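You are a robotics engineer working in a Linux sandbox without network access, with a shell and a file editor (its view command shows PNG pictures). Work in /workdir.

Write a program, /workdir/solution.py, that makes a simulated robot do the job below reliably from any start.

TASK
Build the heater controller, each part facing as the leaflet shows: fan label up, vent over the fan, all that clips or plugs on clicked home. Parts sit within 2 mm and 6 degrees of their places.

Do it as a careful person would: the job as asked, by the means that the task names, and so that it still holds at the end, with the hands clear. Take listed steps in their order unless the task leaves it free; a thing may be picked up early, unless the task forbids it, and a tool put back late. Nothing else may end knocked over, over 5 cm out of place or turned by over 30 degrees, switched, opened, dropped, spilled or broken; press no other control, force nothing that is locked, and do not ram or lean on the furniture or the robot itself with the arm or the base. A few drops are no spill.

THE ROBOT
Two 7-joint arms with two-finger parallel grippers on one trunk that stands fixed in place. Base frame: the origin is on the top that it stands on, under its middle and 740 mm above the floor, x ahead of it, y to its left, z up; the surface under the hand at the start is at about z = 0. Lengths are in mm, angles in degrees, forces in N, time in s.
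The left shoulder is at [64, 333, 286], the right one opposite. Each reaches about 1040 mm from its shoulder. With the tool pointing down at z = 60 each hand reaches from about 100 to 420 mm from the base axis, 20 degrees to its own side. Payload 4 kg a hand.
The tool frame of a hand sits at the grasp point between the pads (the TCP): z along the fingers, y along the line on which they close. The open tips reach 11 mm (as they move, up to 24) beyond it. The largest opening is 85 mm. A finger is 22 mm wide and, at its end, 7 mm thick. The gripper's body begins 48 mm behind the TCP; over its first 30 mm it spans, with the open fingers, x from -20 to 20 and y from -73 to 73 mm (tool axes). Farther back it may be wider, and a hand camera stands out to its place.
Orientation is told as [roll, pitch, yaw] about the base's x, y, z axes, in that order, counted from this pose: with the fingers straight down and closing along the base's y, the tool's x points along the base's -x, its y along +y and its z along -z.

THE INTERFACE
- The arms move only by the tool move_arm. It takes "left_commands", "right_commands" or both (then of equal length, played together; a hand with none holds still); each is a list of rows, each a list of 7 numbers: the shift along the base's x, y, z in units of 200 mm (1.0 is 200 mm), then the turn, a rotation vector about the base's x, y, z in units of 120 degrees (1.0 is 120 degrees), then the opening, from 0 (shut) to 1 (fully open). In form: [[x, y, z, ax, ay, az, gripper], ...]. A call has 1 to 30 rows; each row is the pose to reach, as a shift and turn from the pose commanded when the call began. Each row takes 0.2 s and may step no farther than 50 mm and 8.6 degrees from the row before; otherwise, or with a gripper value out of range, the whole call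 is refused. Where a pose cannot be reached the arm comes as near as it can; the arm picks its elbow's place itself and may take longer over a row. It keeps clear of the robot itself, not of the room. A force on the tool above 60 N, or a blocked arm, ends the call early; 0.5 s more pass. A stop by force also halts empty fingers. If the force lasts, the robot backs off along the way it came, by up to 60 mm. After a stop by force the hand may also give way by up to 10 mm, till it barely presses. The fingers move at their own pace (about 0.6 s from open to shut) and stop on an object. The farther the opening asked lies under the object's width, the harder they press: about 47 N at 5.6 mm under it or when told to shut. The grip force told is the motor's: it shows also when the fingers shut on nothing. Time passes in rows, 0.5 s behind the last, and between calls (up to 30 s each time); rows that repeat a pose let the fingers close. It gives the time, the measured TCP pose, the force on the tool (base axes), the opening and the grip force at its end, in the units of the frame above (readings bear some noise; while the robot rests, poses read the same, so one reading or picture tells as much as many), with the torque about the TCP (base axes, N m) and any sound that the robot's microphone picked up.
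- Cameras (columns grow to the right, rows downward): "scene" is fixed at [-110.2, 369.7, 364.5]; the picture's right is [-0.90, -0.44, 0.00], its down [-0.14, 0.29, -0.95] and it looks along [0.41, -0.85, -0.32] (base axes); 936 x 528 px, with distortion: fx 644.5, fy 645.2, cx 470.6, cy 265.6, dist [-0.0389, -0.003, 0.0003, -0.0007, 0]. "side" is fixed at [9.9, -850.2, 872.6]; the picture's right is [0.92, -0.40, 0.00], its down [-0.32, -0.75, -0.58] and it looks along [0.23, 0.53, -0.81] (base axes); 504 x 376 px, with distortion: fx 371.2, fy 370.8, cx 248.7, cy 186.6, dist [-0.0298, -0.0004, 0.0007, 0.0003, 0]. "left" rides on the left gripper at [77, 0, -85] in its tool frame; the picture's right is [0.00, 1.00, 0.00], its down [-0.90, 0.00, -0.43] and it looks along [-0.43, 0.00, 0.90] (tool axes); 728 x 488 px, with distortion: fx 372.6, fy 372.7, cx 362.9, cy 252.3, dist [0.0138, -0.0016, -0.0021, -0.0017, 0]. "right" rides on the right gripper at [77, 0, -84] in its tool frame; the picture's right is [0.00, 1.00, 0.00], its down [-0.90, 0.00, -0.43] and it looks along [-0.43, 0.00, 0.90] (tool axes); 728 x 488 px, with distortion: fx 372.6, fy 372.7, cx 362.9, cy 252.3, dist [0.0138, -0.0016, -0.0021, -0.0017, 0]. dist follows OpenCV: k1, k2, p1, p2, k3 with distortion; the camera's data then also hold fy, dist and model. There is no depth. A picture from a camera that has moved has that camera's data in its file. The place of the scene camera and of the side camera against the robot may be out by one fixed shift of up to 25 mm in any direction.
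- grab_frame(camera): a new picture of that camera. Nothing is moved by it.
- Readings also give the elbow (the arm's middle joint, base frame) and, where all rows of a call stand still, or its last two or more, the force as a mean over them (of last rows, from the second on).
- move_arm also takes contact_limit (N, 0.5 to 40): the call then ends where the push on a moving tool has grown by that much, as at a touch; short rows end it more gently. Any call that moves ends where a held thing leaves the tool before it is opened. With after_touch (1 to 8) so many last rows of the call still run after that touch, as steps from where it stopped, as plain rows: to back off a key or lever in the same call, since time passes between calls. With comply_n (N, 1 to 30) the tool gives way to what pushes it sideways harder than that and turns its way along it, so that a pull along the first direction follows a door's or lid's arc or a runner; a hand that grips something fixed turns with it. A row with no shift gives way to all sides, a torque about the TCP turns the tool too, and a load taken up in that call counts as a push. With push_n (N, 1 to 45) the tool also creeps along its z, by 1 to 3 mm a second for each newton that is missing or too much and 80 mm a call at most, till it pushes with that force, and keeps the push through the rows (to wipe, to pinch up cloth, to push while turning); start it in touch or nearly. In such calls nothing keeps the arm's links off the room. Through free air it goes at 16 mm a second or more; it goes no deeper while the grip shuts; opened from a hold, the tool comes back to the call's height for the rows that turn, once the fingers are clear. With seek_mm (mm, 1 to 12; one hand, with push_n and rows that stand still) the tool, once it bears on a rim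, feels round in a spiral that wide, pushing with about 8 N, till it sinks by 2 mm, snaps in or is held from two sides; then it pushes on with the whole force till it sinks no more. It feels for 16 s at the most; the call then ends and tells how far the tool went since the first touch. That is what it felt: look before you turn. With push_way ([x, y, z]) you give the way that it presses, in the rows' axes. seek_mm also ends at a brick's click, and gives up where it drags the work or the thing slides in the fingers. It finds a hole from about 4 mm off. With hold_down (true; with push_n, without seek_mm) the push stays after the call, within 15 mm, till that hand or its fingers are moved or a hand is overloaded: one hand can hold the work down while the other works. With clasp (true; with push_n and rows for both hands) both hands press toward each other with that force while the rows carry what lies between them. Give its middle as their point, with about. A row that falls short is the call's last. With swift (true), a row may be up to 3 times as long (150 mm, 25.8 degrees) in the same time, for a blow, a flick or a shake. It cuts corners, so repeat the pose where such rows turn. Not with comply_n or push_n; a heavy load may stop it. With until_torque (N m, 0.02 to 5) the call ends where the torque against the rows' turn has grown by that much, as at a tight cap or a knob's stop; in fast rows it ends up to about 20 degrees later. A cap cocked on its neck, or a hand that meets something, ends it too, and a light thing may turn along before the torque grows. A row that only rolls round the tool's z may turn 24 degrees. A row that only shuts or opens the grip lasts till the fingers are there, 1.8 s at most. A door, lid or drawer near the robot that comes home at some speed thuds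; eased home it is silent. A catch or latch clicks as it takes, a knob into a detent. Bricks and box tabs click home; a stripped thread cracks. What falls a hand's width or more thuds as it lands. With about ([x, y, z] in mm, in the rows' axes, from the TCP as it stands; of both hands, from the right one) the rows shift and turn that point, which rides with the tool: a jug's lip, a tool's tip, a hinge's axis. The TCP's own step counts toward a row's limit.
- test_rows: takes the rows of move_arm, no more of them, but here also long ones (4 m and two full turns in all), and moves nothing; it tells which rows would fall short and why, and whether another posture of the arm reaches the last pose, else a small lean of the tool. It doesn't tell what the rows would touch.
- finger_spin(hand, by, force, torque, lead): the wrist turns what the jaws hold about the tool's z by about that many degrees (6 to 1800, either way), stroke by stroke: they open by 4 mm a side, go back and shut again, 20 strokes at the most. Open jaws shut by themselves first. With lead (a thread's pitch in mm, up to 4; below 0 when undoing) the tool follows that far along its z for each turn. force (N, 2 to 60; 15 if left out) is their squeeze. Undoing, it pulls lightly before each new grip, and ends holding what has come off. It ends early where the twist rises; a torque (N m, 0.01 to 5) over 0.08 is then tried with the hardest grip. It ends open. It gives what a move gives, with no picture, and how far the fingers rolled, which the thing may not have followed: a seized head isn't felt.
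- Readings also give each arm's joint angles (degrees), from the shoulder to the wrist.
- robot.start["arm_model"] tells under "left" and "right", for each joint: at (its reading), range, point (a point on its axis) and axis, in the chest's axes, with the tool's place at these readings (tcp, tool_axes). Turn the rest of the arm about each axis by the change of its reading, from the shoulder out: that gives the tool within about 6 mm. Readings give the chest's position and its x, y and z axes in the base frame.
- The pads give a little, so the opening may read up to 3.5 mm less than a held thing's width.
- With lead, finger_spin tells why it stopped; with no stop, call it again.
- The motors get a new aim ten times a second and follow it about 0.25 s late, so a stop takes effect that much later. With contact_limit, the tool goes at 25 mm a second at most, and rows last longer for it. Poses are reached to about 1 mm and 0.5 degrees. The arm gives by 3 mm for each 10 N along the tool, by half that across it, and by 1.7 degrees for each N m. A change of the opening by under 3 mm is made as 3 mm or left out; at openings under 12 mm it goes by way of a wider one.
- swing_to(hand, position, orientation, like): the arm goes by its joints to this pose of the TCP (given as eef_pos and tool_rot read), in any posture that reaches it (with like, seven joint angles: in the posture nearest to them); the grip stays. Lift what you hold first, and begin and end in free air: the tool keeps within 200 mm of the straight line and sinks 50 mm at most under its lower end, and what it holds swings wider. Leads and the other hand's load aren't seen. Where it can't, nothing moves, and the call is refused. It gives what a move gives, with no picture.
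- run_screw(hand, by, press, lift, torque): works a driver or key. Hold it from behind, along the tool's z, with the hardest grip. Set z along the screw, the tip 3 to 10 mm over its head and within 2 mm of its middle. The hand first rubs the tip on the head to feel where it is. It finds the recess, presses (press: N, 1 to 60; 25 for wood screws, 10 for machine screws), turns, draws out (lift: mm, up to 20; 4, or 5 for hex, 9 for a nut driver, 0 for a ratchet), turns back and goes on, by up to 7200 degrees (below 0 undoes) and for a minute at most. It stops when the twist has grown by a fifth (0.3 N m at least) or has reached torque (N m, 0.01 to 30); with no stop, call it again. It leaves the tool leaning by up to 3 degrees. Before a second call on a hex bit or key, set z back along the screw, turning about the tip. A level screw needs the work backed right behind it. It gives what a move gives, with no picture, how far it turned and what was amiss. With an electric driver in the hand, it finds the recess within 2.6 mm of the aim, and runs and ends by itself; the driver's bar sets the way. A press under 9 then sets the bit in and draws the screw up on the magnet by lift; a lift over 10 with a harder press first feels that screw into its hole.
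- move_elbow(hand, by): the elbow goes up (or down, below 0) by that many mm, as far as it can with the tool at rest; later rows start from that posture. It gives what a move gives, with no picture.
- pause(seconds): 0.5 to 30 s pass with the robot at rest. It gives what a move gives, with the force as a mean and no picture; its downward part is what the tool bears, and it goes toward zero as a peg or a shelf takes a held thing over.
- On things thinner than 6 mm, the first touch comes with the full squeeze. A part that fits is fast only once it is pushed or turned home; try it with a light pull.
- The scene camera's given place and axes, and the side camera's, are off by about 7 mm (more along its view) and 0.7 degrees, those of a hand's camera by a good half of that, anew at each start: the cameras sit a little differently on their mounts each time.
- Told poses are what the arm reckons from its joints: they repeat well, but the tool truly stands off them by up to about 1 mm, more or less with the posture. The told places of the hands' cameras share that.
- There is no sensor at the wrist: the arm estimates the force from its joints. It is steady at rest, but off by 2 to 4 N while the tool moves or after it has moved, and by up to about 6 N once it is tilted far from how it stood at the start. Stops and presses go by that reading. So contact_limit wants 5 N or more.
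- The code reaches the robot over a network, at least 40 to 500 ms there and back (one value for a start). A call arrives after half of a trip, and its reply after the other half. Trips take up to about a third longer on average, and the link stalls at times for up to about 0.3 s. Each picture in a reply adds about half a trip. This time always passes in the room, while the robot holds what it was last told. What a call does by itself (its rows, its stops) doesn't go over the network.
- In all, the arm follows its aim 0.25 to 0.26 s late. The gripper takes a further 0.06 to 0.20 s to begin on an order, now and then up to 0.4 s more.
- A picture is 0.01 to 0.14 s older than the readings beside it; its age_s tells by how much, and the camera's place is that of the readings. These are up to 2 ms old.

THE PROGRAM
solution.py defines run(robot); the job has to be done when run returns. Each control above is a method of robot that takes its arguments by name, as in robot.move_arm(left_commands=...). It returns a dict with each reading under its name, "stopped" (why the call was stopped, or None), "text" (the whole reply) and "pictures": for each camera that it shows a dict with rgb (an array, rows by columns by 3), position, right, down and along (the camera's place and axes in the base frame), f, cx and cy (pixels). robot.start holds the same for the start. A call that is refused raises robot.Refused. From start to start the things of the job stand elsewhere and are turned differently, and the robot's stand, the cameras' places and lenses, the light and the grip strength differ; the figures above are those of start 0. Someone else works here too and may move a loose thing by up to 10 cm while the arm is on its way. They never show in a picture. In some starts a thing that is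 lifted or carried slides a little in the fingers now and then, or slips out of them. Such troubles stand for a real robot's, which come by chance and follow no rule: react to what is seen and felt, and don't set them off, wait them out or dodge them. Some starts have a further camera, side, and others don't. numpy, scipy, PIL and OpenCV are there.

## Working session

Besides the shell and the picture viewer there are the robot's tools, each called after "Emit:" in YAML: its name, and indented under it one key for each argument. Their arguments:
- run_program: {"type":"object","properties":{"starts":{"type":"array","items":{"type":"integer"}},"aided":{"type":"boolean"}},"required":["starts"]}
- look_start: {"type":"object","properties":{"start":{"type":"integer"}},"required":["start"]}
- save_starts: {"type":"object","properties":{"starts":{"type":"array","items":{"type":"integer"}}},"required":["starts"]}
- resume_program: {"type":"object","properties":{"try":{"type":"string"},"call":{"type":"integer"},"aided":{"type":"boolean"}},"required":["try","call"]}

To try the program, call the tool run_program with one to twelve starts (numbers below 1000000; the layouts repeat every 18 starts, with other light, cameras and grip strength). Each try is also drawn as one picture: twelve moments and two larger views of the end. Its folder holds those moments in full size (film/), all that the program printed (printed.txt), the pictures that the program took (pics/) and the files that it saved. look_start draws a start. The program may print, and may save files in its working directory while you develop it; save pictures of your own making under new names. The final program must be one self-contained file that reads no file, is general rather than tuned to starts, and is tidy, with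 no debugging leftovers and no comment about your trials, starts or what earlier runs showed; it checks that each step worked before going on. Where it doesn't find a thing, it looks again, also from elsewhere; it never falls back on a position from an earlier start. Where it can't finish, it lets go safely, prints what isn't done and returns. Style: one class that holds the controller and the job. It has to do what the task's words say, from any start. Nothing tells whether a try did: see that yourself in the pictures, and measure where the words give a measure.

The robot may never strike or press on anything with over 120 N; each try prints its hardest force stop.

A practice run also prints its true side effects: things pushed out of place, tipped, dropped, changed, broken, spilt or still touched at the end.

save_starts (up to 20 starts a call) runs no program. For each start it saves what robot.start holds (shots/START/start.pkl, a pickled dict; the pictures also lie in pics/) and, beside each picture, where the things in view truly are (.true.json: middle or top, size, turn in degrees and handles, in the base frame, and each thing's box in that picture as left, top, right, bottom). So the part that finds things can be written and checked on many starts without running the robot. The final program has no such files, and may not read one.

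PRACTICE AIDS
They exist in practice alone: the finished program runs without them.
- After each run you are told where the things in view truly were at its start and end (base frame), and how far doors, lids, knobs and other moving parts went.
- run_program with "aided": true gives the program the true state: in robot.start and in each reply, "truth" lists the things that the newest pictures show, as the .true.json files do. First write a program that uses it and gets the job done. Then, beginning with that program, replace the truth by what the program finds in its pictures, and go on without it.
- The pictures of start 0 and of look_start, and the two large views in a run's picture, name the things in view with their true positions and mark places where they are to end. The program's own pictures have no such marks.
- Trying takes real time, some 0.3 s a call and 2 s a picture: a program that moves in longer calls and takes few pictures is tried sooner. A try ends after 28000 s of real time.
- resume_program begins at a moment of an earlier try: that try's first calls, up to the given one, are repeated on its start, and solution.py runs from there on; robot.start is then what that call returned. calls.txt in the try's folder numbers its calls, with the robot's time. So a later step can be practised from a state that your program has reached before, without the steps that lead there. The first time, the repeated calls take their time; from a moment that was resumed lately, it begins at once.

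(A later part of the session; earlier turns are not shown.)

```bash
cd /workdir && cat dev/p_find.py
```

```text
def likeness(rgb, colour):
    """How well pixels match a material's colour, allowing for shade and some glare (0 to 1)."""
    light, level = rgb.mean(-1), colour.mean(-1)
    tint, own = rgb - light[..., None], colour - level[..., None]
    share = np.clip((tint * own).sum(-1) / ((own * own).sum(-1) + 1), 0.35, 1.8)
    off_tint = np.linalg.norm(tint - share[..., None] * own, axis=-1) / (11 + 0.09 * np.linalg.norm(tint, axis=-1))
    off_light = np.maximum(np.maximum(0.55 * level - light, light - 1.3 * level - 35), 0) / 20
    return np.exp(-0.5 * (off_tint ** 2 + off_light ** 2))


def patch(view, solids, T, count):
    """A grid of about count pixels over a model and a rim around it, and the area that each stands for."""
    outline = project(view, apply(T, corners(solids)))
    rim = 2 + 0.1 * np.ptp(outline, axis=0).min()
    low, high = np.maximum(outline.min(0) - rim, 0), np.minimum(outline.max(0) + rim, view.size - 1)
    step = max(1, int(np.sqrt(np.prod(np.maximum(high - low, 0)) / count) + 0.5))
    x, y = np.meshgrid(*(np.arange(int(a), int(b) + 1, step) for a, b in zip(low, high)))
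    return np.c_[x.ravel(), y.ravel()], step ** 2


def agreement(view, solids, T, others=(), count=500):
    """How well the colours on and around a model match the picture (0 to 1)."""
    pixels, _ = patch(view, solids, T, count)
    if len(pixels) < 20:
        return 0.0
    _, material, up, owner = render(view, [(solids, T)] + list(others), pixels)
    bench = view.bench[pixels[:, 1], pixels[:, 0]]
    own = (owner == 0) & (material != UNKNOWN)
    if own.sum() < 8:
        return 0.0
    shade = 2 * material[own] + up[own]
    rgb, around = view.rgb[pixels[:, 1], pixels[:, 0]], bench[owner < 0]
    if around.sum() > 5:
        rgb = rgb * np.clip(110 / np.median(rgb[owner < 0, 1][around]), 1, 2.5)
    match = likeness(rgb[own], PALETTE[shade]) * ~(bench & up)[own]
    weight = np.bincount(shade)[shade] ** -0.4 * np.where(up[own], 1, 0.5)
    return float(np.average(match, weights=weight) * (0.3 + 0.7 * (around.sum() + 1) / (len(around) + 1)))


def hidden(view, scene, margin=3):
    """The pixels that the given things cover."""
    mask = np.zeros(view.size[::-1], np.uint8)
    for solids, T in scene:
        for solid in solids:
            points = apply(T, outline_points(solid))
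            ahead = apply(inverse(view.T), points)[:, 2] > 5
            if ahead.sum() > 2:
                hull = cv2.convexHull(np.clip(project(view, points[ahead]), -3e4, 3e4).astype(np.int32))
                cv2.fillConvexPoly(mask, hull, 1)
    return cv2.dilate(mask, np.ones((2 * margin + 1,) * 2, np.uint8)) > 0


def outline_points(solid):
    """The corners of a box or a ring of points at both ends of a rod."""
    return solid[:3] + solid[3:6] * (RING if solid[6] else CUBE)


def lowest(solids, T):
    return apply(T, np.concatenate([outline_points(solid) for solid in solids]))[:, 2].min()


def biggest(solids):
    return max(solids, key=lambda solid: solid[3:6].prod())


def blobs(view, mask):
    """Middle and area of each patch of a mask."""
    mask = cv2.morphologyEx(mask.astype(np.uint8), cv2.MORPH_OPEN, np.ones((3, 3), np.uint8))
    _, _, stats, middles = cv2.connectedComponentsWithStats(mask, connectivity=4)
    return [(middle, stat[4]) for stat, middle in zip(stats[1:], middles[1:]) if stat[4] > 25]


def resting(solids, R, x=0.0, y=0.0, level=0.0):
    """The pose of a model turned by R whose middle is over (x, y) and that stands on a level."""
    low, high = bounds(solids)
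    T = R @ shift(*(-(low + high) / 2))
    return shift(x, y, level - apply(T, corners(solids))[:, 2].min()) @ T


def squared(T):
    """The turn of a pose, corrected so that its steepest axis is plumb."""
    axis = T[:3, np.abs(T[2, :3]).argmax()]
    correction = np.cross(axis * np.sign(axis[2]), [0, 0, 1])
    size = np.linalg.norm(correction)
    return turn(correction / max(size, 1e-9), np.degrees(np.arcsin(size))) @ pose(T[:3, :3])


def settle_on_blob(view, solids, T, middle, marks, others):
    """Move a model over the bench till it shows where a blob does. Gives the pose and its area."""
    area, z = 0, middle_of(solids, T)[2]
    for _ in range(2):
        pixels, each = patch(view, solids, T, 300)
        if len(pixels) < 20:
            break
        _, material, _, owner = render(view, [(solids, T)] + others, pixels)
        shown = pixels[(owner == 0) & (np.isin(material, marks) if marks else True)]
        area = len(shown) * each
        if area:
            T = shift(*(on_level(view, middle, z) - on_level(view, shown.mean(0), z))) @ T
    return T, area


def middle_of(solids, T):
    return apply(T, np.mean(bounds(solids), axis=0))


def share_seen(view, solids, T, others=()):
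    """The part of a model that is in the picture and that nothing else hides."""
    points = apply(T, np.mean(bounds(solids), axis=0) + np.ptp(bounds(solids), axis=0) * LATTICE)
    pixels, distance = project(view, points), apply(inverse(view.T), points)[:, 2]
    return float(np.mean(in_picture(view, pixels) & (distance > 10) & (render(view, others, pixels)[0] > distance)))


def recognise(view, kind, middle, area, rests, marks=(), others=()):
    """The best pose of a kind of part for a blob, and its score (0 to 1)."""
    solids, others, trials = kind.solids, list(others), []
    for R, level, span in rests:
        start = resting(solids, R, level=level)
        x, y, _ = on_level(view, middle, middle_of(solids, start)[2])
        for k, yaw in enumerate(np.arange(0, span, 20)):
            T, shown = settle_on_blob(view, solids, shift(x, y) @ turn('z', yaw) @ start, middle, marks, others)
            if not 0.55 * area < shown < 1.7 * area:
                if k == 0 and not 0.4 * area < shown < 2.5 * area:
                    break
                continue
            trials.append((agreement(view, solids, T, others, 300), T))
            if k == 3 and max(t[0] for t in trials) < 0.2:
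                break
    best = (0.0, None)
    trials.sort(key=lambda t: -t[0])
    for match, T in trials[:4]:
        if match > max(0.25, 0.7 * trials[0][0]):
            reach = np.clip(0.13 * np.sqrt(area), 3, 16)
            T, quality = refine([view], solids, T, others, np.geomspace(reach, 2.5, 2 + int(reach / 5)))
            seen = min(1.0, share_seen(view, solids, T, others) / 0.8)
            best = max(best, (np.sqrt(quality * seen) * agreement(view, solids, T, others), T), key=lambda b: b[0])
    return best


def locate(view, solids, T, others, free=ON_BENCH):
    """The score and the pose of a model that stands within about a centimetre of T."""
    best = (0.0, T)
    for x, y, glare in ((0, 0, False), (6, 0, False), (-6, 0, False), (0, 6, False), (0, -6, False), (0, 0, True)):
        U, quality = refine([view], solids, shift(*(turn('z', heading(T[:3, 1]))[:2, :2] @ (x, y))) @ T, others,
                            (6, 3, 2) if glare else (12, 6, 3, 2), free, glare)
        best = max(best, (np.sqrt(quality) * agreement(view, solids, U, others), U), key=lambda b: b[0])
        if best[0] > 0.6:
            break
    return best


def pad_edges(view, reach):
    """The edges of the hand's own finger pads in a picture."""
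    edges = predict_edges(SimpleNamespace(**{**vars(view), 'blind': []}), pad_solids(view.gap), view.tool)
    match_edges(edges, view.tool, reach)
    return edges


def adjust(things, views, mount):
    """Find how a hand's camera really sits, by fitting it to the things and the fingers that it saw."""
    seen = []
    for thing in things:
        sets = []
        for _, view, T in thing.sightings:
            if view.hand == views[0].hand:
                sets.append(predict_edges(view, thing.kind.solids, T))
                match_edges(sets[-1], T, 2.5)
        if sets:
            seen.append((thing, sets))
    offset, pads = np.zeros(6), []

    def errors(x):
        camera = mount @ twist(offset + x[:6])
        fits = [(edges, nudged(thing.T, step @ ON_BENCH))
                for (thing, sets), step in zip(seen, x[6:].reshape(-1, 3)) for edges in sets]
        out = []
        for edges, T in fits + [(edges, edges.view.tool) for edges in pads]:
            edges.view.T = edges.view.tool @ camera
            out.append(edge_error(edges, T))
        return np.concatenate(out + [(offset + x[:6]) / MOUNT_SPREAD])

    for scales, reach in (((30, 10, 3), 0), ((3, 1, 0.7), 0), ((5, 2, 1), 8), ((2, 1, 0.7), 3)):
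        pads = [pad_edges(view, reach) for view in views if reach]
        weight = [e.weight / (1 + len(e.weight) / 300) for _, sets in seen for e in sets] + [e.weight for e in pads]
        x, _ = robust_solve(errors, 6 + 3 * len(seen), np.concatenate(weight + [np.full(6, 4.0)]), scales)
        offset = offset + x[:6]
        for (thing, _), step in zip(seen, x[6:].reshape(-1, 3)):
            thing.T = nudged(thing.T, step @ ON_BENCH)
        for view in views:
            view.T = view.tool @ mount @ twist(offset)
    return mount @ twist(offset)


def rests(name, any_way=False):
    """The ways in which a part may lie: its turn, the level under it, and the span of unlike yaws."""
    kind = KINDS[name]
    upright, side = (np.eye(4), 0, 360 / kind.turns), (turn('y', -90), 0, 360)
    ways = [side, upright] if name in LYING else [upright]
    if name == 'board':
        ways.insert(0, (np.eye(4), 13, 360))
    if not any_way or name in WIDE:
        return ways if any_way else ways[:1]
    if name not in LYING:
        ways.append(side)
    if name != 'spacer':
        ways.append((turn('y', 180), 0, 360 / kind.turns))
    if kind.turns <= 2:
        ways.append((turn('x', 90), 0, 360))
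    if kind.turns == 1:
        ways += [(turn('y', 90), 0, 360), (turn('x', -90), 0, 360)]
    return ways


def nearest_alike(kind, T, reference):
    """Of the poses that look like T, the one turned least from the reference."""
    M, step = T[:3, :3].T @ reference[:3, :3], 360 / kind.turns
    return T @ turn('z', step * round(heading((M[0, 0] + M[1, 1], M[1, 0] - M[0, 1])) / step))


def sight_things(views, names, scene=(), any_way=False, is_foreign=None):
    """The parts of the named kinds that pictures show apart from a known scene, best first."""
    sightings, things = [], []
    for view in views:
        for middle, area in blobs(view, ~view.bench & ~hidden(view, view.blind + list(scene), 3 + 4 * any_way)):
            if rays(view, middle)[2] < -0.3 and not (is_foreign and is_foreign(on_level(view, middle, 8))):
                for name in names:
                    score, T = recognise(view, KINDS[name], middle, area, rests(name, any_way), (), scene)
                    if score > 0.3:
                        sightings.append((score, name, view, T))
    for score, name, view, T in sorted(sightings, key=lambda s: -s[0]):
        kind = KINDS[name]
        middle = middle_of(kind.solids, T)
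        same = [t for t in things if np.linalg.norm(middle_of(t.kind.solids, t.T) - middle) < 28]
        if not same:
            things.append(part(name, T, doubtful=any_way, score=score, sightings=[(score, view, T)]))
        elif same[0].name == name:
            T = nearest_alike(kind, T, same[0].T)
            if apart(T, same[0].T)[1] < 15:
                same[0].sightings.append((score, view, T))
    return things


def evidence(view, name, scene):
    """At half size: up to 1 where a picture has a part's colours for no known reason, below 0 where it has not."""
    rgb, bench = view.rgb[::2, ::2], view.bench[::2, ::2]
    pixels = np.stack(np.meshgrid(*(np.arange(0, n, 2) for n in view.size)), -1).reshape(-1, 2)
    _, material, up, _ = (a.reshape(bench.shape) for a in render(view, scene, pixels))
    known = np.maximum(likeness(rgb, PALETTE[2 * material + up]) * (material > UNKNOWN), bench)
    known = cv2.dilate(known.astype(np.float32), np.ones((2, 2), np.uint8))
    own = {2 * int(solid[7]) + up for solid in KINDS[name].solids for up in (0, 1)}
    alike = np.max([likeness(rgb, PALETTE[shade]) for shade in own], axis=0) * ~bench
    signs = (alike * (1 - known) - (1 - alike) * (0.2 + 0.5 * known)) * (material != UNKNOWN)
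    return cv2.GaussianBlur(signs.astype(np.float32), (0, 0), 0.8)


def fit_outline(views, signs, name, place):
    """Poses near a place, leaning any way, in which a part covers what speaks for it in the pictures; best first."""
    solids, rng = KINDS[name].solids, np.random.default_rng(0)
    middle, size = np.mean(bounds(solids), axis=0), np.ptp(bounds(solids), axis=0).max()
    points = rng.permutation(part_points(name))[:250] - middle

    def merit(R, t):
        world = points @ R.as_matrix().transpose(0, 2, 1) + t[:, None]
        low = world[..., 2].min(1)
        covered = [sample(sign, pixels / 2) * in_picture(view, pixels)
                   for view, sign in zip(views, signs) for pixels in [project(view, world)]]
        return np.mean(covered, axis=(0, 2)) - np.maximum(-low, 0) / 30 - np.maximum(low - 25, 0) / 100

    R = Rotation.from_euler('xyz', rng.uniform(-1, 1, (1500, 3)) * ((15, 15, 180) if name in WIDE else 180), degrees=True)
    t = place + rng.normal(size=(1500, 3)) * (4 + size / 12)
    best = merit(R, t).argsort()[-24:]
    for spread in np.geomspace(1, 0.1, 16):
        R, t = R[np.repeat(best, 30)], t[np.repeat(best, 30)]
        steps = rng.normal(size=(len(t), 6)) * spread * (np.arange(len(t)) % 30 > 0)[:, None]
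        R, t = Rotation.from_rotvec(steps[:, 3:] * (6 if name in WIDE else 14), degrees=True) * R, t + 5 * steps[:, :3]
        merits = merit(R, t)
        best = merits.reshape(24, 30).argmax(1) + 30 * np.arange(24)
    return [pose(R[k].as_matrix(), t[k]) @ shift(*-middle) for k in sorted(best, key=lambda k: -merits[k])[:6]]


def sight_by_colour(view, name, scene):
    """Parts of one kind that show by their colours, also leaning or on top of other things; best first."""
    solids, signs, things = KINDS[name].solids, evidence(view, name, scene), []
    size = np.sort(np.ptp(bounds(solids), axis=0))
    for middle, area in blobs(view, cv2.resize(signs, view.size) > 0.35):
        ray = rays(view, middle)
        level = max(0.0, view.T[2, 3] + ray[2] * render(view, scene, middle[None])[0][0])
        place = on_level(view, middle, level + size[0] / 2)
        area = area * (apply(inverse(view.T), place)[2] / view.K[0, 0]) ** 2
        if ray[2] < -0.5 and level < 60 and 0.3 * size[0] * size[1] < area < 3 * size[1] * size[2]:
            score, T = best_fit([view], name, fit_outline([view], [signs], name, place)[:3], scene)
            things += [part(name, T, doubtful=True, score=score)] * bool(score > 0.25)
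    return sorted(things, key=lambda t: -t.score)


def ways_to_lie(name, T):
    """The unlike poses of a part, turned over any way, in which its biggest solid stays over its place at T."""
    kind, poses = KINDS[name], []
    middle, level = shift(*biggest(kind.solids)[:3]), max(0.0, lowest(kind.solids, T))
    least = 0.5 if name in WIDE else -0.5 if name == 'spacer' else -np.inf
    for spin, R in product((0, 30, 60) if kind.turns == ROUND else (0,), Rotation.create_group('O').as_matrix()):
        U = T @ middle @ turn('z', spin) @ pose(R) @ inverse(middle)
        if U[2, 2] > least and all(apart(nearest_alike(kind, U, V), V)[1] > 20 for V in poses):
            poses.append(shift(z=level - lowest(kind.solids, U)) @ U)
    return poses


def holes_seen(view, solids, T, others):
    """How many of the pixels in a model's holes are darker than the face around, less those that are not."""
    pixels, each = patch(view, solids, T, 3000)
    _, material, up, owner = render(view, [(solids, T)] + list(others), pixels)
    hole = (owner == 0) & (material == MATERIAL['hole'])
    if hole.sum() < 4:
        return 0.0
    light = np.log(view.rgb[pixels[:, 1], pixels[:, 0]].sum(1) + 10)
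    away = cdist(pixels, pixels[hole]).min(1)
    around = (owner == 0) & ~hole & (up == (up[hole].mean() > 0.5)) & (away < 1.5 + 0.4 * np.sqrt(each * hole.sum()))
    if around.sum() < 4:
        return 0.0
    return each * float(np.sum(np.clip(np.median(light[around]) - light[hole], 0, 0.5) - 0.15))


def best_fit(views, name, poses, others):
    """The score and the pose of the best fit of a part to pictures, starting from each of these poses."""
    solids, fits = KINDS[name].solids, []
    for U, (free, trust) in product(poses, ((ON_BENCH, 1.0), (np.eye(6), 0.9))):
        trust = trust if np.abs(U[2, :3]).max() > 0.999 else 0.9
        V, quality = refine(views, solids, U, others, (10, 6, 3, 2.5), free)
        shares = [share_seen(view, solids, V, others) + 0.01 for view in views]
        match = np.average([agreement(view, solids, V, others, 2000) for view in views], weights=shares)
        sunk = max(0.0, -2 - lowest(solids, V))
        score = trust * np.sqrt(quality * min(1.0, max(shares) / 0.7)) * match / (1 + sunk / 6)
        holes = sum(holes_seen(view, solids, V, others) for view in views) if name != 'spacer' else 0
        fits.append((score * (1 + 0.3 * np.tanh(holes / 12)), score, V))
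    return max(fits, key=lambda fit: fit[0])[1:]


def identify(views, name, T, others):
    """How a part near T really lies, by pictures from several sides: its score and its pose."""
    kind, place = KINDS[name], middle_of(KINDS[name].solids, T)
    starts = fit_outline(views, [evidence(view, name, others) for view in views], name, place)
    _, leaning = best_fit(views, name, starts, others)
    flat = resting(kind.solids, squared(T), *place[:2], lowest(kind.solids, T) * (abs(T[2, :3]).max() > 0.999))
    score, T = best_fit(views, name, ways_to_lie(name, flat) + ways_to_lie(name, leaning), others)
    if kind.turns == ROUND:
        T = T @ turn('z', heading(T[2]))
    middle = middle_of(kind.solids, T)
    flat = resting(kind.solids, squared(T), *middle[:2])
    level = apart(T, flat)[1] < (2.5 if name in WIDE else 9) and middle[2] < middle_of(kind.solids, flat)[2] + 2.5
    return score, flat if level else T


def fit_in_hand(view, solids, T, others):
    """Where a held part shows between the fingers, if it is taken to have slid across them only."""
    view = SimpleNamespace(**{**vars(view), 'blind': view.blind[:-1]})
    free = np.c_[view.tool[:3, :2].T, np.zeros((2, 3))]
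    fits = [refine([view], solids, shift(*(slide * view.tool[:3, 0])) @ T, others, (5, 2.5, 2), free, True)
            for slide in (0, -3, 3)]
    return max(fits, key=lambda fit: fit[1] + 0.08 * (apart(fit[0], T)[0] < 2))
```

```bash
cd /workdir && cat dev/p_hand.py
```

```text
# ---------------------------------------------------------------- the robot's shape and reach

SHOULDERS = {'left': np.array([60.0, 330, 286]), 'right': np.array([60.0, -330, 286])}
UPPER_ARM, FOREARM, WRIST = 420.8, 314.3, 309.5
POSTS = np.array(rod('unknown', 100, 0, 700, 60, 330) + rod('unknown', 100, 0, 700, 60, -330)
                 + rod('unknown', 94, 0, 62) + rod('unknown', 72, 62, 92) + box('unknown', 182, 54, 88, 114, -15)
                 + box('unknown', 110, 44, 114, 420, -105))
SPARE, OVER_PARTS = 8.0, 56.0
DOWN = pose(np.diag([-1.0, 1.0, -1.0]))
# A finger's pieces: width, thickness, and the distances of both ends from the tip.
FINGER = [(22, 7, 0, 13), (22, 13, 13, 40), (28, 28, 40, 56), (28, 36, 50, 66)]
KNUCKLES = (box('unknown', 30, 136, -85, -52)
            + box('unknown', 28, 26, -52, -38, 0, 43) + box('unknown', 28, 26, -52, -38, 0, -43))
PAD = [('black', 22, 0, 1.7, 4, 37.5), ('black', 15, 0, 1.7, 0, 4), ('finger', 22, 1.7, 6.9, 4, 37.5),
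       ('black', 14, 6.9, 13, 12, 37.5), ('unknown', 22.2, 0.1, 7, 0.1, 4.5), ('unknown', 22.2, -0.1, 16, 35, 60),
       ('unknown', 14.2, 10.5, 16, 8, 37.5)]


def tip_reach(gap):
    """How far the fingertips stand beyond the TCP at an opening."""
    return np.sqrt(57.0 ** 2 - (gap / 2 - 5.5) ** 2) - 32.5


def finger_solids(gap):
    tip = tip_reach(gap)
    return np.array([box('unknown', width, thick, tip - back, tip - front, 0, side * (gap + thick) / 2)[0]
                     for width, thick, front, back in FINGER for side in (1, -1)])


def pad_solids(gap):
    """The fingertips as the hand's camera sees them: rubber, its carrier, and the link behind that."""
    tip = tip_reach(gap)
    return np.array([box(material, width, outer - inner, tip - back, tip - front, 0, side * (gap + inner + outer) / 2)[0]
                     for material, width, inner, outer, front, back in PAD for side in (1, -1)])


def skin(solid, spacing):
    """Points all over a solid's surface."""
    steps = [np.linspace(-1, 1, int(np.ceil(2 * half / spacing)) + 1) for half in solid[3:6]]
    unit = np.stack(np.meshgrid(*steps), -1).reshape(-1, 3)
    unit = unit[np.abs(unit).max(1) == 1]
    if solid[6]:
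        unit[:, :2] /= np.maximum(np.linalg.norm(unit[:, :2], axis=1, keepdims=True), 1)
    return solid[:3] + unit * solid[3:6]


@lru_cache(maxsize=None)
def hand_points(gap):
    """The surface of the gripper with its camera and wrist, in the tool frame."""
    body = (box('unknown', 42, max(gap + 62, 130), -78, tip_reach(gap) - 55) + box('unknown', 62, 112, -105, -77)
            + rod('unknown', 84, -142, -103) + rod('unknown', 98, -358, -140)
            + box('unknown', 74, 38, -140, -79, 67) + box('unknown', 28, 42, -125, -82, -42)
            + box('unknown', 42, 94, -172, -138, 59))
    spacings = [2.5] * 2 + [4] * 2 + [7] * 4 + [14] * len(body)
    return np.concatenate([skin(s, d) for s, d in zip(np.r_[finger_solids(gap), body], spacings)])


@lru_cache(maxsize=None)
def grasp_points(width, spare=SPARE):
    """The room that the hand needs to close on, or open from, a part of this width."""
    return np.concatenate([hand_points(round(width + spare))] + [skin(s, 2.5) for s in finger_solids(width)[:2]])


@lru_cache(maxsize=None)
def part_points(name):
    return np.concatenate([skin(s, max(4, s[3:6].max() / 10)) for s in KINDS[name].solids[:2]])


def stance(position, yaw, tilt=0.0):
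    """A tool pose; tilt leans the hand about the line on which it closes, raising its camera."""
    return shift(*position) @ turn('z', yaw) @ DOWN @ turn('y', tilt)


def yaw_of(T):
    return heading(T[:3, 1]) - 90


def tilt_of(T):
    return np.degrees(np.arctan2(T[2, 0], -T[2, 2]))


def wrist_of(hand, T):
    """The wrist as seen from the shoulder, and the hand's roll from the middle of its range."""
    wrist = T[:3, 3] - WRIST * T[:3, 2] - SHOULDERS[hand]
    return wrist, wrap(yaw_of(T) - heading(wrist) - 180)


def behind_pole(hand, out):
    """By how many degrees a direction from a shoulder lies beyond the camera's pole, which crowds the elbow."""
    return np.maximum(heading(out) * (1 if hand == 'right' else -1) - 98, 0)


def strain(hand, T):
    """A cost that grows near the ends of the arm's range and is infinite beyond them."""
    wrist, roll = wrist_of(hand, T)
    span, out = np.linalg.norm(wrist), np.hypot(*wrist[:2])
    if not 246 < span < 730 or out < 150 or abs(roll) > 166 or abs(heading(wrist)) > 140:
        return np.inf
    rise = np.arctan2(wrist[2], out) + np.arccos((UPPER_ARM ** 2 + span ** 2 - FOREARM ** 2) / (2 * UPPER_ARM * span))
    forearm = wrist - UPPER_ARM * np.append(np.cos(rise) * wrist[:2] / out, np.sin(rise))
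    bend = np.degrees(np.arccos(np.clip(forearm @ T[:3, 2] / FOREARM, -1, 1)))
    # An upper arm that passes the vertical may come out of it twisted round.
    if bend > 114 or np.degrees(rise) > 87:
        return np.inf
    return (max(0, 275 - span) / 12 + max(0, span - 695) / 15 + max(0, abs(roll) - 135) / 20
            + max(0, bend - 100) / 10 + max(0, np.degrees(rise) - 76) / 5 + behind_pole(hand, wrist) / 5
            + abs(roll) / 900)


def line(A, B, step=40.0):
    """Poses along the straight way from A to B, a row apart."""
    distance, angle = apart(A, B)
    count = int(max(distance / step, angle / 7.8)) + 1
    motion = np.r_[B[:3, 3] - A[:3, 3], rotation_vector(B[:3, :3] @ A[:3, :3].T)]
    return [nudged(A, motion * k / count) for k in range(1, count + 1)]


def sweep(hand, A, B, per_row=1):
    """Poses from A to B round the shoulder, turning the hand the way that its range allows."""
    ends = []
    for T in (A, B):
        wrist, roll = wrist_of(hand, T)
        out = T[:3, 3] - SHOULDERS[hand]
        ends.append(np.array([np.hypot(*out[:2]), heading(out), T[2, 3], heading(wrist) + roll + 180, tilt_of(T)]))
    a, change = ends[0], ends[1] - ends[0]
    length = np.linalg.norm([change[0], np.radians(change[1]) * max(a[0], ends[1][0]), change[2]])
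    count = per_row * (int(max(length / 42, np.hypot(*change[3:]) / 7.6)) + 1)
    poses = []
    for k in range(1, count + 1):
        radius, azimuth, z, yaw, tilt = a + change * k / count
        poses.append(stance(round_shoulder(hand, radius, azimuth, z), yaw, tilt))
    return poses


def routes(hand, A, B, points, maps):
    """Ways from A to B, up, across and down again, that keep the given tool points clear; best first."""
    if room(maps, apply(shift(z=15) @ B, points)) < 1:
        return
    # Longer ways lead over the height of any part, for one may have been moved.
    far = np.linalg.norm((A - B)[:2, 3]) > 40
    lowest = max(min(A[2, 3], B[2, 3]), far * max(OVER_PARTS - (points @ T[2, :3]).min() for T in (A, B)))
    middle = np.mean([heading(T[:3, 3] - SHOULDERS[hand]) for T in (A, B)])
    roll = np.mean([wrist_of(hand, T)[1] for T in (A, B)])
    for least in (len(maps), 2, 1):
        for lift in (0, 20, 45, 80, 130, 200, 300):
            z = lowest + lift
            a, b = (shift(z=max(0, z - T[2, 3])) @ T for T in (A, B))
            height = max(a[2, 3], b[2, 3])
            if least == len(maps) and lift > 130:
                break
            for stops in [[a, b]] + [[a, stance(round_shoulder(hand, radius, middle, height), middle + roll + 180), b]
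                                     for radius in (400, 300, 520)]:
                way = [P for ends in zip(stops, stops[1:]) for P in sweep(hand, *ends, 4)]
                if all(room(maps, apply(P, points), 12) >= least and np.isfinite(strain(hand, P)) for P in way[2:]):
                    rise, sink = (line(U, V) if apart(U, V)[0] > 1 else [] for U, V in ((A, a), (b, B)))
                    yield rise + rise[-1:] + way[3::4] + [b] + sink


def round_shoulder(hand, radius, azimuth, z):
    return np.append(SHOULDERS[hand][:2] + radius * turn('z', azimuth)[:2, 0], z)


def grasp(tips, tilt, offset, width, spare, direction=None):
    """A way to be on a part: the fingertips' pose, how far they lean and are off its middle, and their opening."""
    return SimpleNamespace(P=tips @ shift(z=-tip_reach(width)), tilt=tilt, offset=offset, width=width, spare=spare,
                           direction=direction)


def levelled(T, point, closing):
    """A part's pose, turned about a point till a closing direction is level and a face looks up; or None."""
    across = T[:3, 2] if abs(closing @ T[:3, 2]) < 0.5 else T[:3, 0]
    up = max((side * u for u in (across, np.cross(across, closing)) for side in (1, -1)), key=lambda u: u[2])
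    if up[2] < 0.82:
        return None
    R = turn('z', heading(closing)) @ pose(np.array([closing, np.cross(up, closing), up]))
    return shift(*point) @ R @ shift(*-point) @ T


def grasps(kind, actual, tilts):
    """Tool poses that take a part as it lies, each with its closing direction, tilt and offset."""
    point = apply(actual, kind.point)
    for direction, width in kind.grips.items():
        closing = (actual @ turn('z', direction))[:3, 0]
        T = levelled(actual, point, closing)
        if T is None or (kind.turns == ROUND and T[2, 2] < 0.5 and abs(closing[2]) > 0.14):
            continue
        level = max(0.0, apply(T, corners(kind.solids))[:, 2].min()) + (kind.floor if T[2, 2] > 0.9 else 0)
        for tilt in tilts:
            P, steep = stance(point, heading(closing) - 90, tilt), abs(tilt) > 20
            # A leaning finger slides along its end, and then rises, till its low corner is clear.
            sine = P[2, 0]
            slide = np.clip((level + 1.4 - point[2]) / abs(sine) + 11, 0, 6) * np.sign(tilt) if steep else 0
            for offset in (0, 3.5, -3.5) if not steep and kind.turns == 2 else (0,):
                lack = max(-4.0 if abs(tilt) < 30 and abs(T[2, 2]) < 0.5 else 0.0,
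                           level + 1.4 + 11 * abs(sine) - (slide + offset) * sine - point[2])
                yield grasp(actual @ inverse(T) @ shift(z=lack) @ P @ shift(slide + offset), tilt, offset, width, SPARE,
                            direction)


def rough_grasps(kind, actual):
    """Tool poses that take a small part by any two opposite sides, also near an end or its top."""
    point, size = middle_of(kind.solids, actual), np.ptp(bounds(kind.solids), axis=0)
    sides = [(turn('z', a)[:3, 0], size[a // 90 % 2]) for a in range(0, 360, 15 if kind.turns == ROUND else 90)]
    for axis, width in sides + [(np.array([0, 0, side]), size[2]) for side in (1, -1)]:
        closing = actual[:3, :3] @ axis
        T = levelled(actual, point, closing)
        curved = kind.turns == ROUND and not axis[2] and abs(actual[2, 2]) < 0.7
        if T is None or (curved and abs(closing[2]) > 0.14):
            continue
        heights = apply(T, corners(kind.solids))[:, 2]
        low = max(0.0, heights.min()) + 1.4
        for tip in {max(low, point[2] - 6), point[2] - 2 if curved else heights.max() - 4.5}:
            for tilt, offset in product((0, 15, -15, 30, -30), (0, 4, -4, 8, -8)):
                P = stance((*point[:2], tip), heading(closing) - 90, tilt) @ shift(offset)
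                lack = max(0.0, low - P[2, 3] + 11 * abs(P[2, 0]))
                if tip + lack < (point[2] - 1.5 if curved else heights.max() - 4):
                    yield grasp(actual @ inverse(T) @ shift(z=lack) @ P, tilt, offset, width, SPARE / 2)


def presses(kind, T, tilts):
    """Tool poses in which the shut fingers, or their lower edge, bear on the middle of a part's top."""
    above = apply(T, (0, 0, 100))
    top = above - (0, 0, cast(kind.solids, T, above, np.array([[0, 0, -1.0]]))[0][0])
    for direction, tilt, offset in product(range(0, 360, 30), tilts, (0, 3, -3)):
        P = shift(*top) @ turn('z', heading(T[:3, 0]) + direction) @ stance((offset, 0, 0), 0, tilt)
        yield grasp(P @ shift(11 * np.sign(tilt)), tilt, offset, 0, 0, direction)


def rolls(take, T):
    """By how much the hand may roll a part before setting it down, and how upright it is then."""
    for roll in (0, 90, -90):
        upright = round((stance((0, 0, 0), 0, take.tilt + roll) @ inverse(take.P) @ T)[2, 2])
        if -46 < take.tilt + roll < 58 and (roll == 0 or upright > T[2, 2] + 0.5):
            yield roll, upright


def touching_down(P, held):
    """A tool pose, raised or lowered till the held part or a finger is at the bench."""
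    low = min(lowest(held.kind.solids, P @ held.T), apply(P, grasp_points(held.width))[:, 2].min() - 1.2)
    return shift(z=-low) @ P


# ---------------------------------------------------------------- the lie of the land

CELL, GRID_CORNER, GRID_SHAPE = 1.5, np.array([-330.0, -1200.0]), (840, 1600)
MARGINS = (1, 2, 4, 8)
LOW_HEAP = 60.0


def grid_points(every):
    """Points on the bench in the middle of blocks of the height map's cells."""
    i, j = np.meshgrid(*(np.arange(0, n, every) + (every - 1) / 2 for n in GRID_SHAPE), indexing='ij')
    return np.dstack([GRID_CORNER[0] + CELL * i, GRID_CORNER[1] + CELL * j, 0 * i])


def cells(points):
    return np.clip(np.round((points[..., :2] - GRID_CORNER) / CELL), 0, np.array(GRID_SHAPE) - 1).astype(int).T


def foreign_heights(views, scene):
    """A height map of all that is neither bench nor a known thing: other work, leaflets, the wall."""
    points = grid_points(4)
    free, taken = np.zeros((2,) + points.shape[:2], bool)
    for view in views:
        bench = cv2.morphologyEx(view.bench.astype(np.uint8), cv2.MORPH_OPEN, np.ones((3, 3), np.uint8))
        _, labels, stats, _ = cv2.connectedComponentsWithStats(bench, connectivity=4)
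        verdict = np.where((bench > 0) & (stats[labels, 4] > 3000), 1, 2) * ~hidden(view, view.blind + scene, 4)
        verdict = cv2.remap(verdict.astype(np.uint8), project(view, points).astype(np.float32), None,
                            cv2.INTER_NEAREST)
        free |= verdict == 1
        taken |= verdict == 2
    taken = cv2.morphologyEx((taken & ~free).astype(np.uint8), cv2.MORPH_OPEN, np.ones((3, 3), np.uint8)) > 0
    # The bench is narrowest from its front to the wall, and leaflets lean back that way.
    _, labels, stats, _ = cv2.connectedComponentsWithStats(free.astype(np.uint8))
    top = points[labels == 1 + stats[1:, 4].argmax()]
    back = min((turn('z', a)[:3, 0] for a in range(-88, 90)), key=lambda u: np.ptp(top @ u))
    _, labels, stats, _ = cv2.connectedComponentsWithStats(taken.astype(np.uint8))
    large = taken & (stats[labels, 4] * (4 * CELL) ** 2 > 50000) & (points @ back > 150)
    heights, run = np.where(taken & ~large, LOW_HEAP, 0.0), large
    for step in range(1, 28):
        heights[run] = 20 + 2.0 * 4 * CELL * step
        i, j = np.round(back[:2] * step).astype(int)
        run = run & ~np.roll(free, (i, j), (0, 1))
    heights = np.minimum(heights, 305)
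    heights[points @ back > (top @ back).max()] = 2000
    heights = cv2.dilate(heights.astype(np.float32), np.ones((3, 3), np.uint8))
    on_bench = cv2.morphologyEx(free.astype(np.uint8), cv2.MORPH_CLOSE, np.ones((41, 41), np.uint8)) > 0
    return cv2.resize(heights, GRID_SHAPE[::-1], interpolation=cv2.INTER_NEAREST), on_bench


def cleared(ground, solids, T):
    """The ground without the low heap, if there is one, that has turned out to be this part."""
    _, labels, stats, _ = cv2.connectedComponentsWithStats((ground == LOW_HEAP).astype(np.uint8))
    label = labels[tuple(cells(middle_of(solids, T)))]
    small = stats[label, 4] * CELL ** 2 < (np.ptp(bounds(solids), axis=0).max() + 60) ** 2
    return np.where((labels == label) & bool(label and small), np.float32(0), ground)


def terrain(ground, scene):
    """Height maps of the ground with things on it, grown sideways by each of the margins."""
    outlines = [apply(T, outline_points(solid)) for solids, T in scene for solid in solids]
    heights = np.zeros_like(ground)
    for points in sorted(outlines, key=lambda p: p[:, 2].max()):
        cells = np.round((points[:, :2] - GRID_CORNER)[:, ::-1] / CELL * 16).astype(np.int32)
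        cv2.fillConvexPoly(heights, cv2.convexHull(cells), float(points[:, 2].max()), shift=4)
    maps, heights = [], np.maximum(heights, ground)
    for step in range(1, MARGINS[-1] + 1):
        if step > 1:
            heights = cv2.dilate(heights, cv2.getStructuringElement(cv2.MORPH_RECT if step % 2 else cv2.MORPH_CROSS, (3, 3)))
        if step in MARGINS:
            maps.append(heights)
    return maps


def room(maps, points, above=0.8):
    """With how many of the margins the points stay over the terrain."""
    i, j = cells(points)
    return next((k for k, heights in enumerate(maps) if (points[:, 2] < heights[i, j] + above).any()), len(maps))
```

```bash
cd /workdir && sed -n 1,400p dev/p_job.py
```

```text
# ---------------------------------------------------------------- the job

HANDS = ('left', 'right')
SEAT_TILTS = (0, 6, -6, 12, -12, 18, -18, 25, -25, 32, -32)
PICK_TILTS = SEAT_TILTS + (39, -39, 45, -45, 51, 57)
CRAMPED = (np.inf, 3.0, 1.2, 0.3, 0.0)
LOOK_HEIGHT, HOVER = 45.0, 38.0
KIT_RADIUS = 470.0
WITH_HEIGHT = np.eye(6)[[0, 1, 2, 5]]
# Where to aim, along and across the fingers, when a part does not go in at once.
PROBES = [(0, 0), (0.9, 0), (-0.9, 0), (0, 0.9), (0, -0.9), (1.8, 0), (-1.8, 0)]
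# Forces: a part rests in its seat; it is stuck on the rim; the fingers still hold it; the firmest press.
SEATED, STUCK, HELD, FIRM = 9.0, 16.0, 26.0, 49.0


class Builder:
    """Builds the heater controller. A step that goes wrong raises RuntimeError."""

    def __init__(self, robot):
        self.robot, self.state = robot, robot.start
        self.grip = dict.fromkeys(HANDS, 85.0)
        self.mount = {hand: inverse(self.tool(hand)) @ told_camera(robot.start['pictures'][hand]) for hand in HANDS}
        self.white = dict.fromkeys(HANDS)
        self.parked = set()
        self.things, self.fixtures = [], []
        self.last_seen, self.refuted = {}, []
        self.failed, self.dead_ends, self.blocked, self.reviewed = [], [], 0, False
        self.ground = self.on_bench = self.held = None

    # ---- moving

    def tool(self, hand):
        R = Rotation.from_euler('xyz', self.state[hand + '_tool_rot'], degrees=True).as_matrix()
        return pose(R, self.state[hand + '_eef_pos']) @ DOWN

    def force(self, hand):
        return np.array(self.state[hand + '_force'], float)

    def rows(self, hand, poses):
        start, rows, last = self.tool(hand), [], np.zeros(3)
        for P in poses:
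            vector = rotation_vector(P @ inverse(start))
            other_way = vector * (1 - 360 / max(np.linalg.norm(vector), 1e-9))
            last = min((vector, other_way), key=lambda v, last=last: np.linalg.norm(v - last))
            rows.append([*((P[:3, 3] - start[:3, 3]) / 200).tolist(), *(last / 120).tolist(), self.grip[hand] / 85])
        return {hand + '_commands': rows}

    def play(self, hand, poses, **options):
        """Move through poses; tells whether nothing stopped the arm."""
        self.parked.discard(hand)
        poses = [P for ends in zip([self.tool(hand)] + poses, poses) for P in line(*ends, 48)]
        for first in range(0, len(poses), 20):
            self.state = self.robot.move_arm(**self.rows(hand, poses[first:first + 20]), **options)
            if self.state['stopped']:
                return False
        return True

    def follow(self, hand, poses, **options):
        """Move through poses that have to be reached."""
        for _ in range(2):
            if not self.play(hand, poses, **options):
                raise RuntimeError(f'the {hand} arm was stopped: {self.state["stopped"]}')
            distance, angle = apart(self.tool(hand), poses[-1])
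            if distance < 3 and angle < 2:
                return
            if distance > 20 or angle > 7:
                break
            poses = poses[-1:] * 2
        raise RuntimeError(f'the {hand} arm fell short')

    def glide(self, hand, goal, exact=False, **options):
        """Move straight to a pose; if exact, take out what error is left."""
        self.follow(hand, line(self.tool(hand), goal) + [goal] * 2 * exact, **options)
        for _ in range(3 * exact):
            if np.linalg.norm((self.tool(hand) - goal)[:2, 3]) > 0.35 or apart(self.tool(hand), goal)[1] > 0.3:
                self.follow(hand, [goal] * 3)

    def set_grip(self, hand, opening):
        self.grip[hand] = float(np.clip(opening, 0, 85))
        self.play(hand, [self.tool(hand)] * 3)

    def from_other_arm(self, hand, P):
        """How far a hand at P is from the other arm as that stands."""
        other = HANDS[hand == 'left']
        joints = [SHOULDERS[other], self.state[other + '_elbow'], *apply(self.tool(other), [(0, 0, -WRIST), (0, 0, 0)])]
        middles = np.concatenate([np.linspace(*ends, 12) for ends in zip(joints, joints[1:])])
        radii = np.repeat([60, 60, 125], 12)
        return (cdist(apply(P, hand_points(50)[::4]), middles[2:]) - radii[2:]).min()

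    def can_follow(self, hand, poses):
        if min(self.from_other_arm(hand, P) for P in poses) < min(0, self.from_other_arm(hand, self.tool(hand)) - 5):
            return False
        picks = np.unique(np.linspace(0, len(poses) - 1, 30).round().astype(int))
        try:
            reply = self.robot.test_rows(**self.rows(hand, [poses[k] for k in picks]))
        except self.robot.Refused:
            return False
        return hand + ' hand would fall short' not in reply

    def scene(self, *without):
        """The known things that stand somewhere, as models with their poses."""
        return [(t.kind.solids, t.T) for t in self.things if not any(t is other for other in without)] + self.fixtures

    def maps(self, *without):
        return terrain(self.ground, self.scene(*without) + [(POSTS, np.eye(4))])

    def ways_to(self, hand, goal, opening):
        points = hand_points(round(max(self.state[hand + '_finger_gap'], opening)))
        if self.held and self.held.hand == hand:
            points = np.r_[points, apply(self.held.T, part_points(self.held.name))]
        return routes(hand, self.tool(hand), goal, points, self.maps())

    def has_drifted(self, hand):
        """Whether an elbow is no longer over the line from the shoulder to the wrist."""
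        aside = turn('z', heading(wrist_of(hand, self.tool(hand))[0]))[:3, 1]
        return (abs(aside @ (self.state[hand + '_elbow'] - SHOULDERS[hand])) > 70
                or abs(self.state[hand + '_joint angles'][2]) > 45)

    def raise_elbow(self, hand):
        if self.has_drifted(hand):
            self.state = self.robot.move_elbow(hand=hand, by=150)

    def is_twisted(self, hand):
        joints = self.state[hand + '_joint angles']
        return joints[1] < 0 or abs(joints[2]) > 75 or abs(joints[4]) > 115

    def untwist(self, hand):
        """Swing an arm, high over the bench, into its usual posture with no joint turned round."""
        self.park(HANDS[hand == 'left'])
        start, maps = self.tool(hand), self.maps()
        self.play(hand, line(start, shift(z=max(0, 330 - start[2, 3])) @ start))
        spots = [(azimuth, round_shoulder(hand, radius, azimuth, 350))
                 for azimuth in range(-90, 91, 15) for radius in (430, 370)]
        spots = [(azimuth, position) for azimuth, position in spots if room(maps, position + RING * (280, 280, 0))
                 and self.from_other_arm(hand, stance(position, azimuth + 180)) > 80]
        for azimuth, position in sorted(spots, key=lambda spot: np.linalg.norm(spot[1] - start[:3, 3]))[:8]:
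            try:
                self.state = self.robot.swing_to(
                    hand=hand, position=position.tolist(), orientation=[0, 0, wrap(azimuth + 180)],
                    like=[azimuth * (1 if hand == 'right' else -1), 18, 0, 78, 0, 84, 0])
                return
            except self.robot.Refused:
                continue

    def try_travel(self, hand, goal, opening=None):
        """Go to a pose over whatever stands in the way, if the arm can; tells whether it did."""
        poses = next((way for way in islice(self.ways_to(hand, goal, opening or 0), 6) if self.can_follow(hand, way)), None)
        if not poses:
            return False
        if opening is not None:
            self.grip[hand] = opening
        while poses:
            count = 6 if self.has_drifted(hand) else 20
            self.follow(hand, poses[:count])
            self.raise_elbow(hand)
            poses = poses[count:]
        return True

    def travel(self, hand, goal, opening=None):
        if not self.try_travel(hand, goal, opening):
            raise RuntimeError(f'there is no free way for the {hand} hand')

    def park(self, hand):
        """Take an arm as far out of the other's way as the room allows."""
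        roll = np.clip(wrist_of(hand, self.tool(hand))[1], -90, 90)
        for azimuth in () if hand in self.parked else (90, 65, 40, 15, -10, -25, -40, -55):
            azimuth *= 1 if hand == 'left' else -1
            if any(self.try_travel(hand, stance(round_shoulder(hand, radius, azimuth, z), azimuth + 180 + roll))
                   for radius, z in ((460, 230), (380, 230), (400, 345), (320, 200))):
                break
        self.parked.add(hand)

    def push(self, hand, goal, entry, force):
        """Feel the way down to a pose, press till a snap or a force, and take the load off again.
        Gives the height that is left, whether it snapped, and whether it is stuck on the rim."""
        start, rest = self.tool(hand)[:3, 3], self.force(hand)
        asked, load, height = np.zeros(3), np.zeros(3), start[2] - goal[2, 3]
        touch, snapped, stuck = -np.inf, False, False
        while not snapped and height > -4 and load[2] < (STUCK if stuck else force) and asked[2] > -entry - 70:
            free = load[2] < 3 and 2 < height < entry - 2.5
            step = np.append(0.1 * load[:2] * (np.hypot(*load[:2]) > 3), -min(height + 1, 8) if free else -2.2)
            if not self.play(hand, [shift(*step) @ self.tool(hand)]):
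                raise RuntimeError(f'the {hand} arm was stopped: {self.state["stopped"]}')
            asked += step
            load, height = self.force(hand) - rest, self.tool(hand)[2, 3] - goal[2, 3]
            touch = max(touch, height) if load[2] > 2.5 else -np.inf
            snapped = self.heard_snap()
            stuck = not snapped and height > entry - 1.8 > 0 and touch - height < 1.2
            self.trace('step', height, load, self.state.get('heard'))
        lag = asked - (self.tool(hand)[:3, 3] - start)
        self.play(hand, line(self.tool(hand), shift(*-lag) @ self.tool(hand), 6))
        self.trace('pushed', hand, goal, rest)
        return height, snapped or self.heard_snap(), stuck

    def heard_snap(self):
        return any(sound in str(self.state.get('heard')) for sound in ('snap', 'click'))

    # ---- seeing

    def look(self, hand):
        self.state = self.robot.pause(seconds=0.5)
        picture = self.robot.grab_frame(camera=hand)['pictures'][hand]
        view = make_view(picture, self.tool(hand) @ self.mount[hand], self.white[hand])
        view.hand, view.tool, view.gap = hand, self.tool(hand), self.state[hand + '_finger_gap']
        view.blind = [(POSTS, np.eye(4)), (np.r_[finger_solids(view.gap), KNUCKLES], view.tool)]
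        if self.held:
            view.blind.append((self.held.kind.solids, self.tool(self.held.hand) @ self.held.T))
        self.white[hand] = view.white
        return view

    def survey(self):
        """Look all round with both hands, find the parts, and learn the cameras and the ground."""
        views = []
        for hand in HANDS:
            start = self.tool(hand)
            out = start[:3, 3] - SHOULDERS[hand]
            self.glide(hand, pose(start[:3, :3], round_shoulder(hand, np.clip(np.hypot(*out[:2]), 370, 430), heading(out), 370)))
        for hand in HANDS:
            start = self.tool(hand)
            side = np.copysign(1, self.state[hand + '_joint angles'][6] * (1 if hand == 'right' else -1))
            for roll in (135, 45, -45, -135):
                self.glide(hand, stance(start[:3, 3], heading(wrist_of(hand, start)[0]) + 180 + side * roll))
                views.append(self.look(hand))
        found = sight_things(views, KINDS)
        self.things = [t for t in found if t.name == 'base'][:1]
        found = sorted((t for t in found if self.credit(t) > 0.45), key=self.credit, reverse=True)
        self.things = [t for name, kind in KINDS.items() for t in [t for t in found if t.name == name][:kind.count]]
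        for thing in self.things:
            thing.doubtful = self.credit(thing) < 0.52
        self.trace('extra', found)
        for hand in HANDS:
            self.mount[hand] = adjust(self.things, [v for v in views if v.hand == hand], self.mount[hand])
        self.ground, self.on_bench = foreign_heights(views, self.scene())

    def credit(self, thing):
        """How much a sighting counts: less far from the base, where other work lies, or if it was false before."""
        middle = middle_of(thing.kind.solids, thing.T)
        far = max([np.linalg.norm(middle - base.T[:3, 3]) - KIT_RADIUS for base in self.known('base')] + [0])
        if np.linalg.norm(middle[:2] - self.last_seen.get(thing.name, np.full(3, np.inf))[:2]) < 150:
            far = 0
        refuted = sum(name == thing.name and np.linalg.norm(middle - place) < 25 for name, place in self.refuted)
        return thing.score - min(far / 200, 0.3) - (refuted > 1)

    def known(self, name):
        return [t for t in self.things if t.name == name]

    def loose(self, name):
        return [t for t in self.things if t.name == name and not t.seat]

    def seated(self, name=None):
        return [t for t in self.things if t.seat and name in (None, t.name)]

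    def forget(self, thing):
        self.things = [t for t in self.things if t is not thing]
        self.last_seen[thing.name] = thing.T[:3, 3]

    def is_on_work(self, thing):
        base = self.seated('base')[0]
        middle = apply(inverse(base.T), middle_of(thing.kind.solids, thing.T))
        return (np.abs(middle) < bounds(base.kind.solids)[1])[:2].all()

    def assembly(self):
        """What is built so far, as one model in the frame of the controller's base."""
        frame = inverse(self.seated('base')[0].T)
        return np.concatenate([t.kind.solids + np.r_[(frame @ t.T)[:3, 3], np.zeros(5)] for t in self.seated()])

    def move_assembly(self, T):
        motion = T @ np.linalg.inv(self.seated('base')[0].T)
        for thing in self.seated():
            thing.T = motion @ thing.T

    def refit(self, thing, view):
        """Measure a loose part near where it is expected; tells whether it is there."""
        free = ON_BENCH[:2] if thing.kind.turns == ROUND and abs(thing.T[2, 2]) > 0.9 else ON_BENCH
        score, T = locate(view, thing.kind.solids, thing.T, self.scene(thing), free)
        self.trace('refit', thing.name, view, thing.kind.solids, thing.T, T, self.scene(thing), score)
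        there = score > (0.2 if thing.inspected else 0.4)
        if there:
            thing.T = T
        return there

    def refit_assembly(self, view, host='base'):
        """Measure what is built, and then the host of the next part; tells whether it is there."""
        solids, base, others = self.assembly(), self.seated('base')[0], self.scene(*self.seated())
        score, T = locate(view, solids, base.T, others)
        raised, _ = refine([view], solids, T, others, (2.5, 2), WITH_HEIGHT)
        self.trace('refit', 'assembly', view, solids, base.T, raised, others, score)
        if score < (0.26 if np.less(apart(T, base.T), 2.5).all() else 0.4):
            return False
        self.move_assembly(raised if abs(raised[2, 3]) < 2 else T)
        for thing in self.seated(host) if host != 'base' else ():
            T, quality = refine([view], thing.kind.solids, thing.T, self.scene(thing), (2.5, 2))
            self.trace('refit', host, view, thing.kind.solids, thing.T, T, self.scene(thing), quality)
            if quality > 0.4 and apart(T, thing.T)[0] < 1.2:
                thing.T = T
        return True

    def is_foreign(self, point):
        i, j = cells(point)
        return self.ground[i, j] > 0 or not self.on_bench[i // 4, j // 4]

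    def notice(self, view):
        """Take note of parts that lie where none was known; tells whether there are any."""
        names = [name for name, kind in KINDS.items() if len(self.seated(name)) < kind.count]
        found = [t for t in sight_things([view], names, self.scene(), True, self.is_foreign) if self.credit(t) > 0.5]
        self.things += found
        self.trace('noticed', found, view)
        return bool(found)

    def look_at(self, point, height, used):
        """A picture of a place from above, with the hand turned unlike the used yaws; or None."""
        choices = []
        for hand in [self.held.hand] if self.held else HANDS:
            for yaw in range(0, 360, 20):
                for back in (30, 90, 150) if all(abs(wrap(yaw - other)) > 70 for other in used) else ():
                    P = stance((*point[:2], height), yaw) @ shift(back)
                    cost = (strain(hand, P) + back / 60 + 2 * (hand in self.parked) + 5 * self.is_twisted(hand)
                            + abs(wrist_of(hand, P)[1] - wrist_of(hand, self.tool(hand))[1]) / 200)
                    choices.append((cost, hand, yaw, P))
        maps = self.maps()
        choices = [c for c in choices if np.isfinite(c[0]) and room(maps, apply(c[3], hand_points(85)), 12) > 2]
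        for _, hand, yaw, P in sorted(choices, key=lambda c: c[0])[:8]:
            self.park(HANDS[hand == 'left'])
            if self.try_travel(hand, P, None if self.held else 85.0):
                used.append(yaw)
                return self.look(hand)
        return None

    def views_round(self, point, height):
        """Pictures of a place from several sides, and then of the bench ever farther from it."""
        spots = grid_points(4)[self.on_bench & (self.ground[2::4, 2::4] == 0)]
        spots = spots[np.min([np.linalg.norm((spots - s)[:, :2], axis=1) for s in SHOULDERS.values()], axis=0) < 750]
        spots = spots[np.linalg.norm(spots - point, axis=1).argsort()]
        for count in (3,) + (2,) * 14:
            used = []
            for _ in range(count):
                view = self.look_at(point, height, used)
                if view:
                    yield view
            spots = spots[np.linalg.norm((spots - point)[:, :2], axis=1) > 0.9 * height]
            if not len(spots):
                break
            point, height = spots[0], max(height, 240)

    def inspect(self, thing):
        """Look at a doubtful part from three sides, and settle how it lies or forget it."""
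        solids, used = thing.kind.solids, []
        middle = middle_of(solids, thing.T)
        height = middle[2] + 75 + np.ptp(bounds(solids), axis=0).max() / 2
        views = [self.look_at(middle, height + lift, used) for lift in (0, 0, 0, 70, 70) if len(used) < 3]
        views = [view for view in views if view]
        score, T = identify(views, thing.name, thing.T, self.scene(thing)) if views else (0, None)
        self.trace('inspected', thing, views, score, T)
        if score > 0.42:
            thing.T, thing.doubtful, thing.inspected = T, False, True
            self.ground = cleared(self.ground, solids, T)
        else:
            self.things = [t for t in self.things if t is not thing]
            self.refuted.append((thing.name, middle))
            if thing.name not in self.last_seen:
                self.ground = terrain(self.ground, [(solids, thing.T)])[0]

    def search(self, name):
        """Look for one more part of a kind, first where one was last."""
        count = len(self.known(name))
        start = self.last_seen.get(name, np.mean([t.T[:3, 3] for t in self.things], axis=0))
        for view in self.views_round(start, 150 + np.ptp(bounds(KINDS[name].solids), axis=0).max() / 2):
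            self.notice(view)
            if len(self.known(name)) == count:
                found = [t for t in sight_by_colour(view, name, self.scene())
                         if self.credit(t) > (0.52 if self.is_foreign(t.T[:3, 3]) else 0.3)][:1]
                self.trace('noticed', found, view)
                self.things += found
            for thing in self.known(name)[count:]:
                self.inspect(thing)
            if len(self.known(name)) > count:
                return
        raise RuntimeError(f'no {name} is to be seen')

    def measure_assembly(self, view, host='base'):
        if not self.refit_assembly(view, host):
            self.search_assembly()
            raise RuntimeError('the base was not where it had been')

    def search_assembly(self):
        model, base = SimpleNamespace(solids=self.assembly()), self.seated('base')[0]
        others = self.scene(*self.seated())
        for view in self.views_round(base.T[:3, 3], 280):
            if self.refit_assembly(view):
                return
            for middle, area in blobs(view, ~view.bench & ~hidden(view, view.blind + others)):
                score, T = recognise(view, model, middle, area, rests('base'), (), others)
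                if score > 0.45:
                    self.move_assembly(T)
                    return
        raise RuntimeError('the base is not to be seen')

    def trace(self, *_):
```

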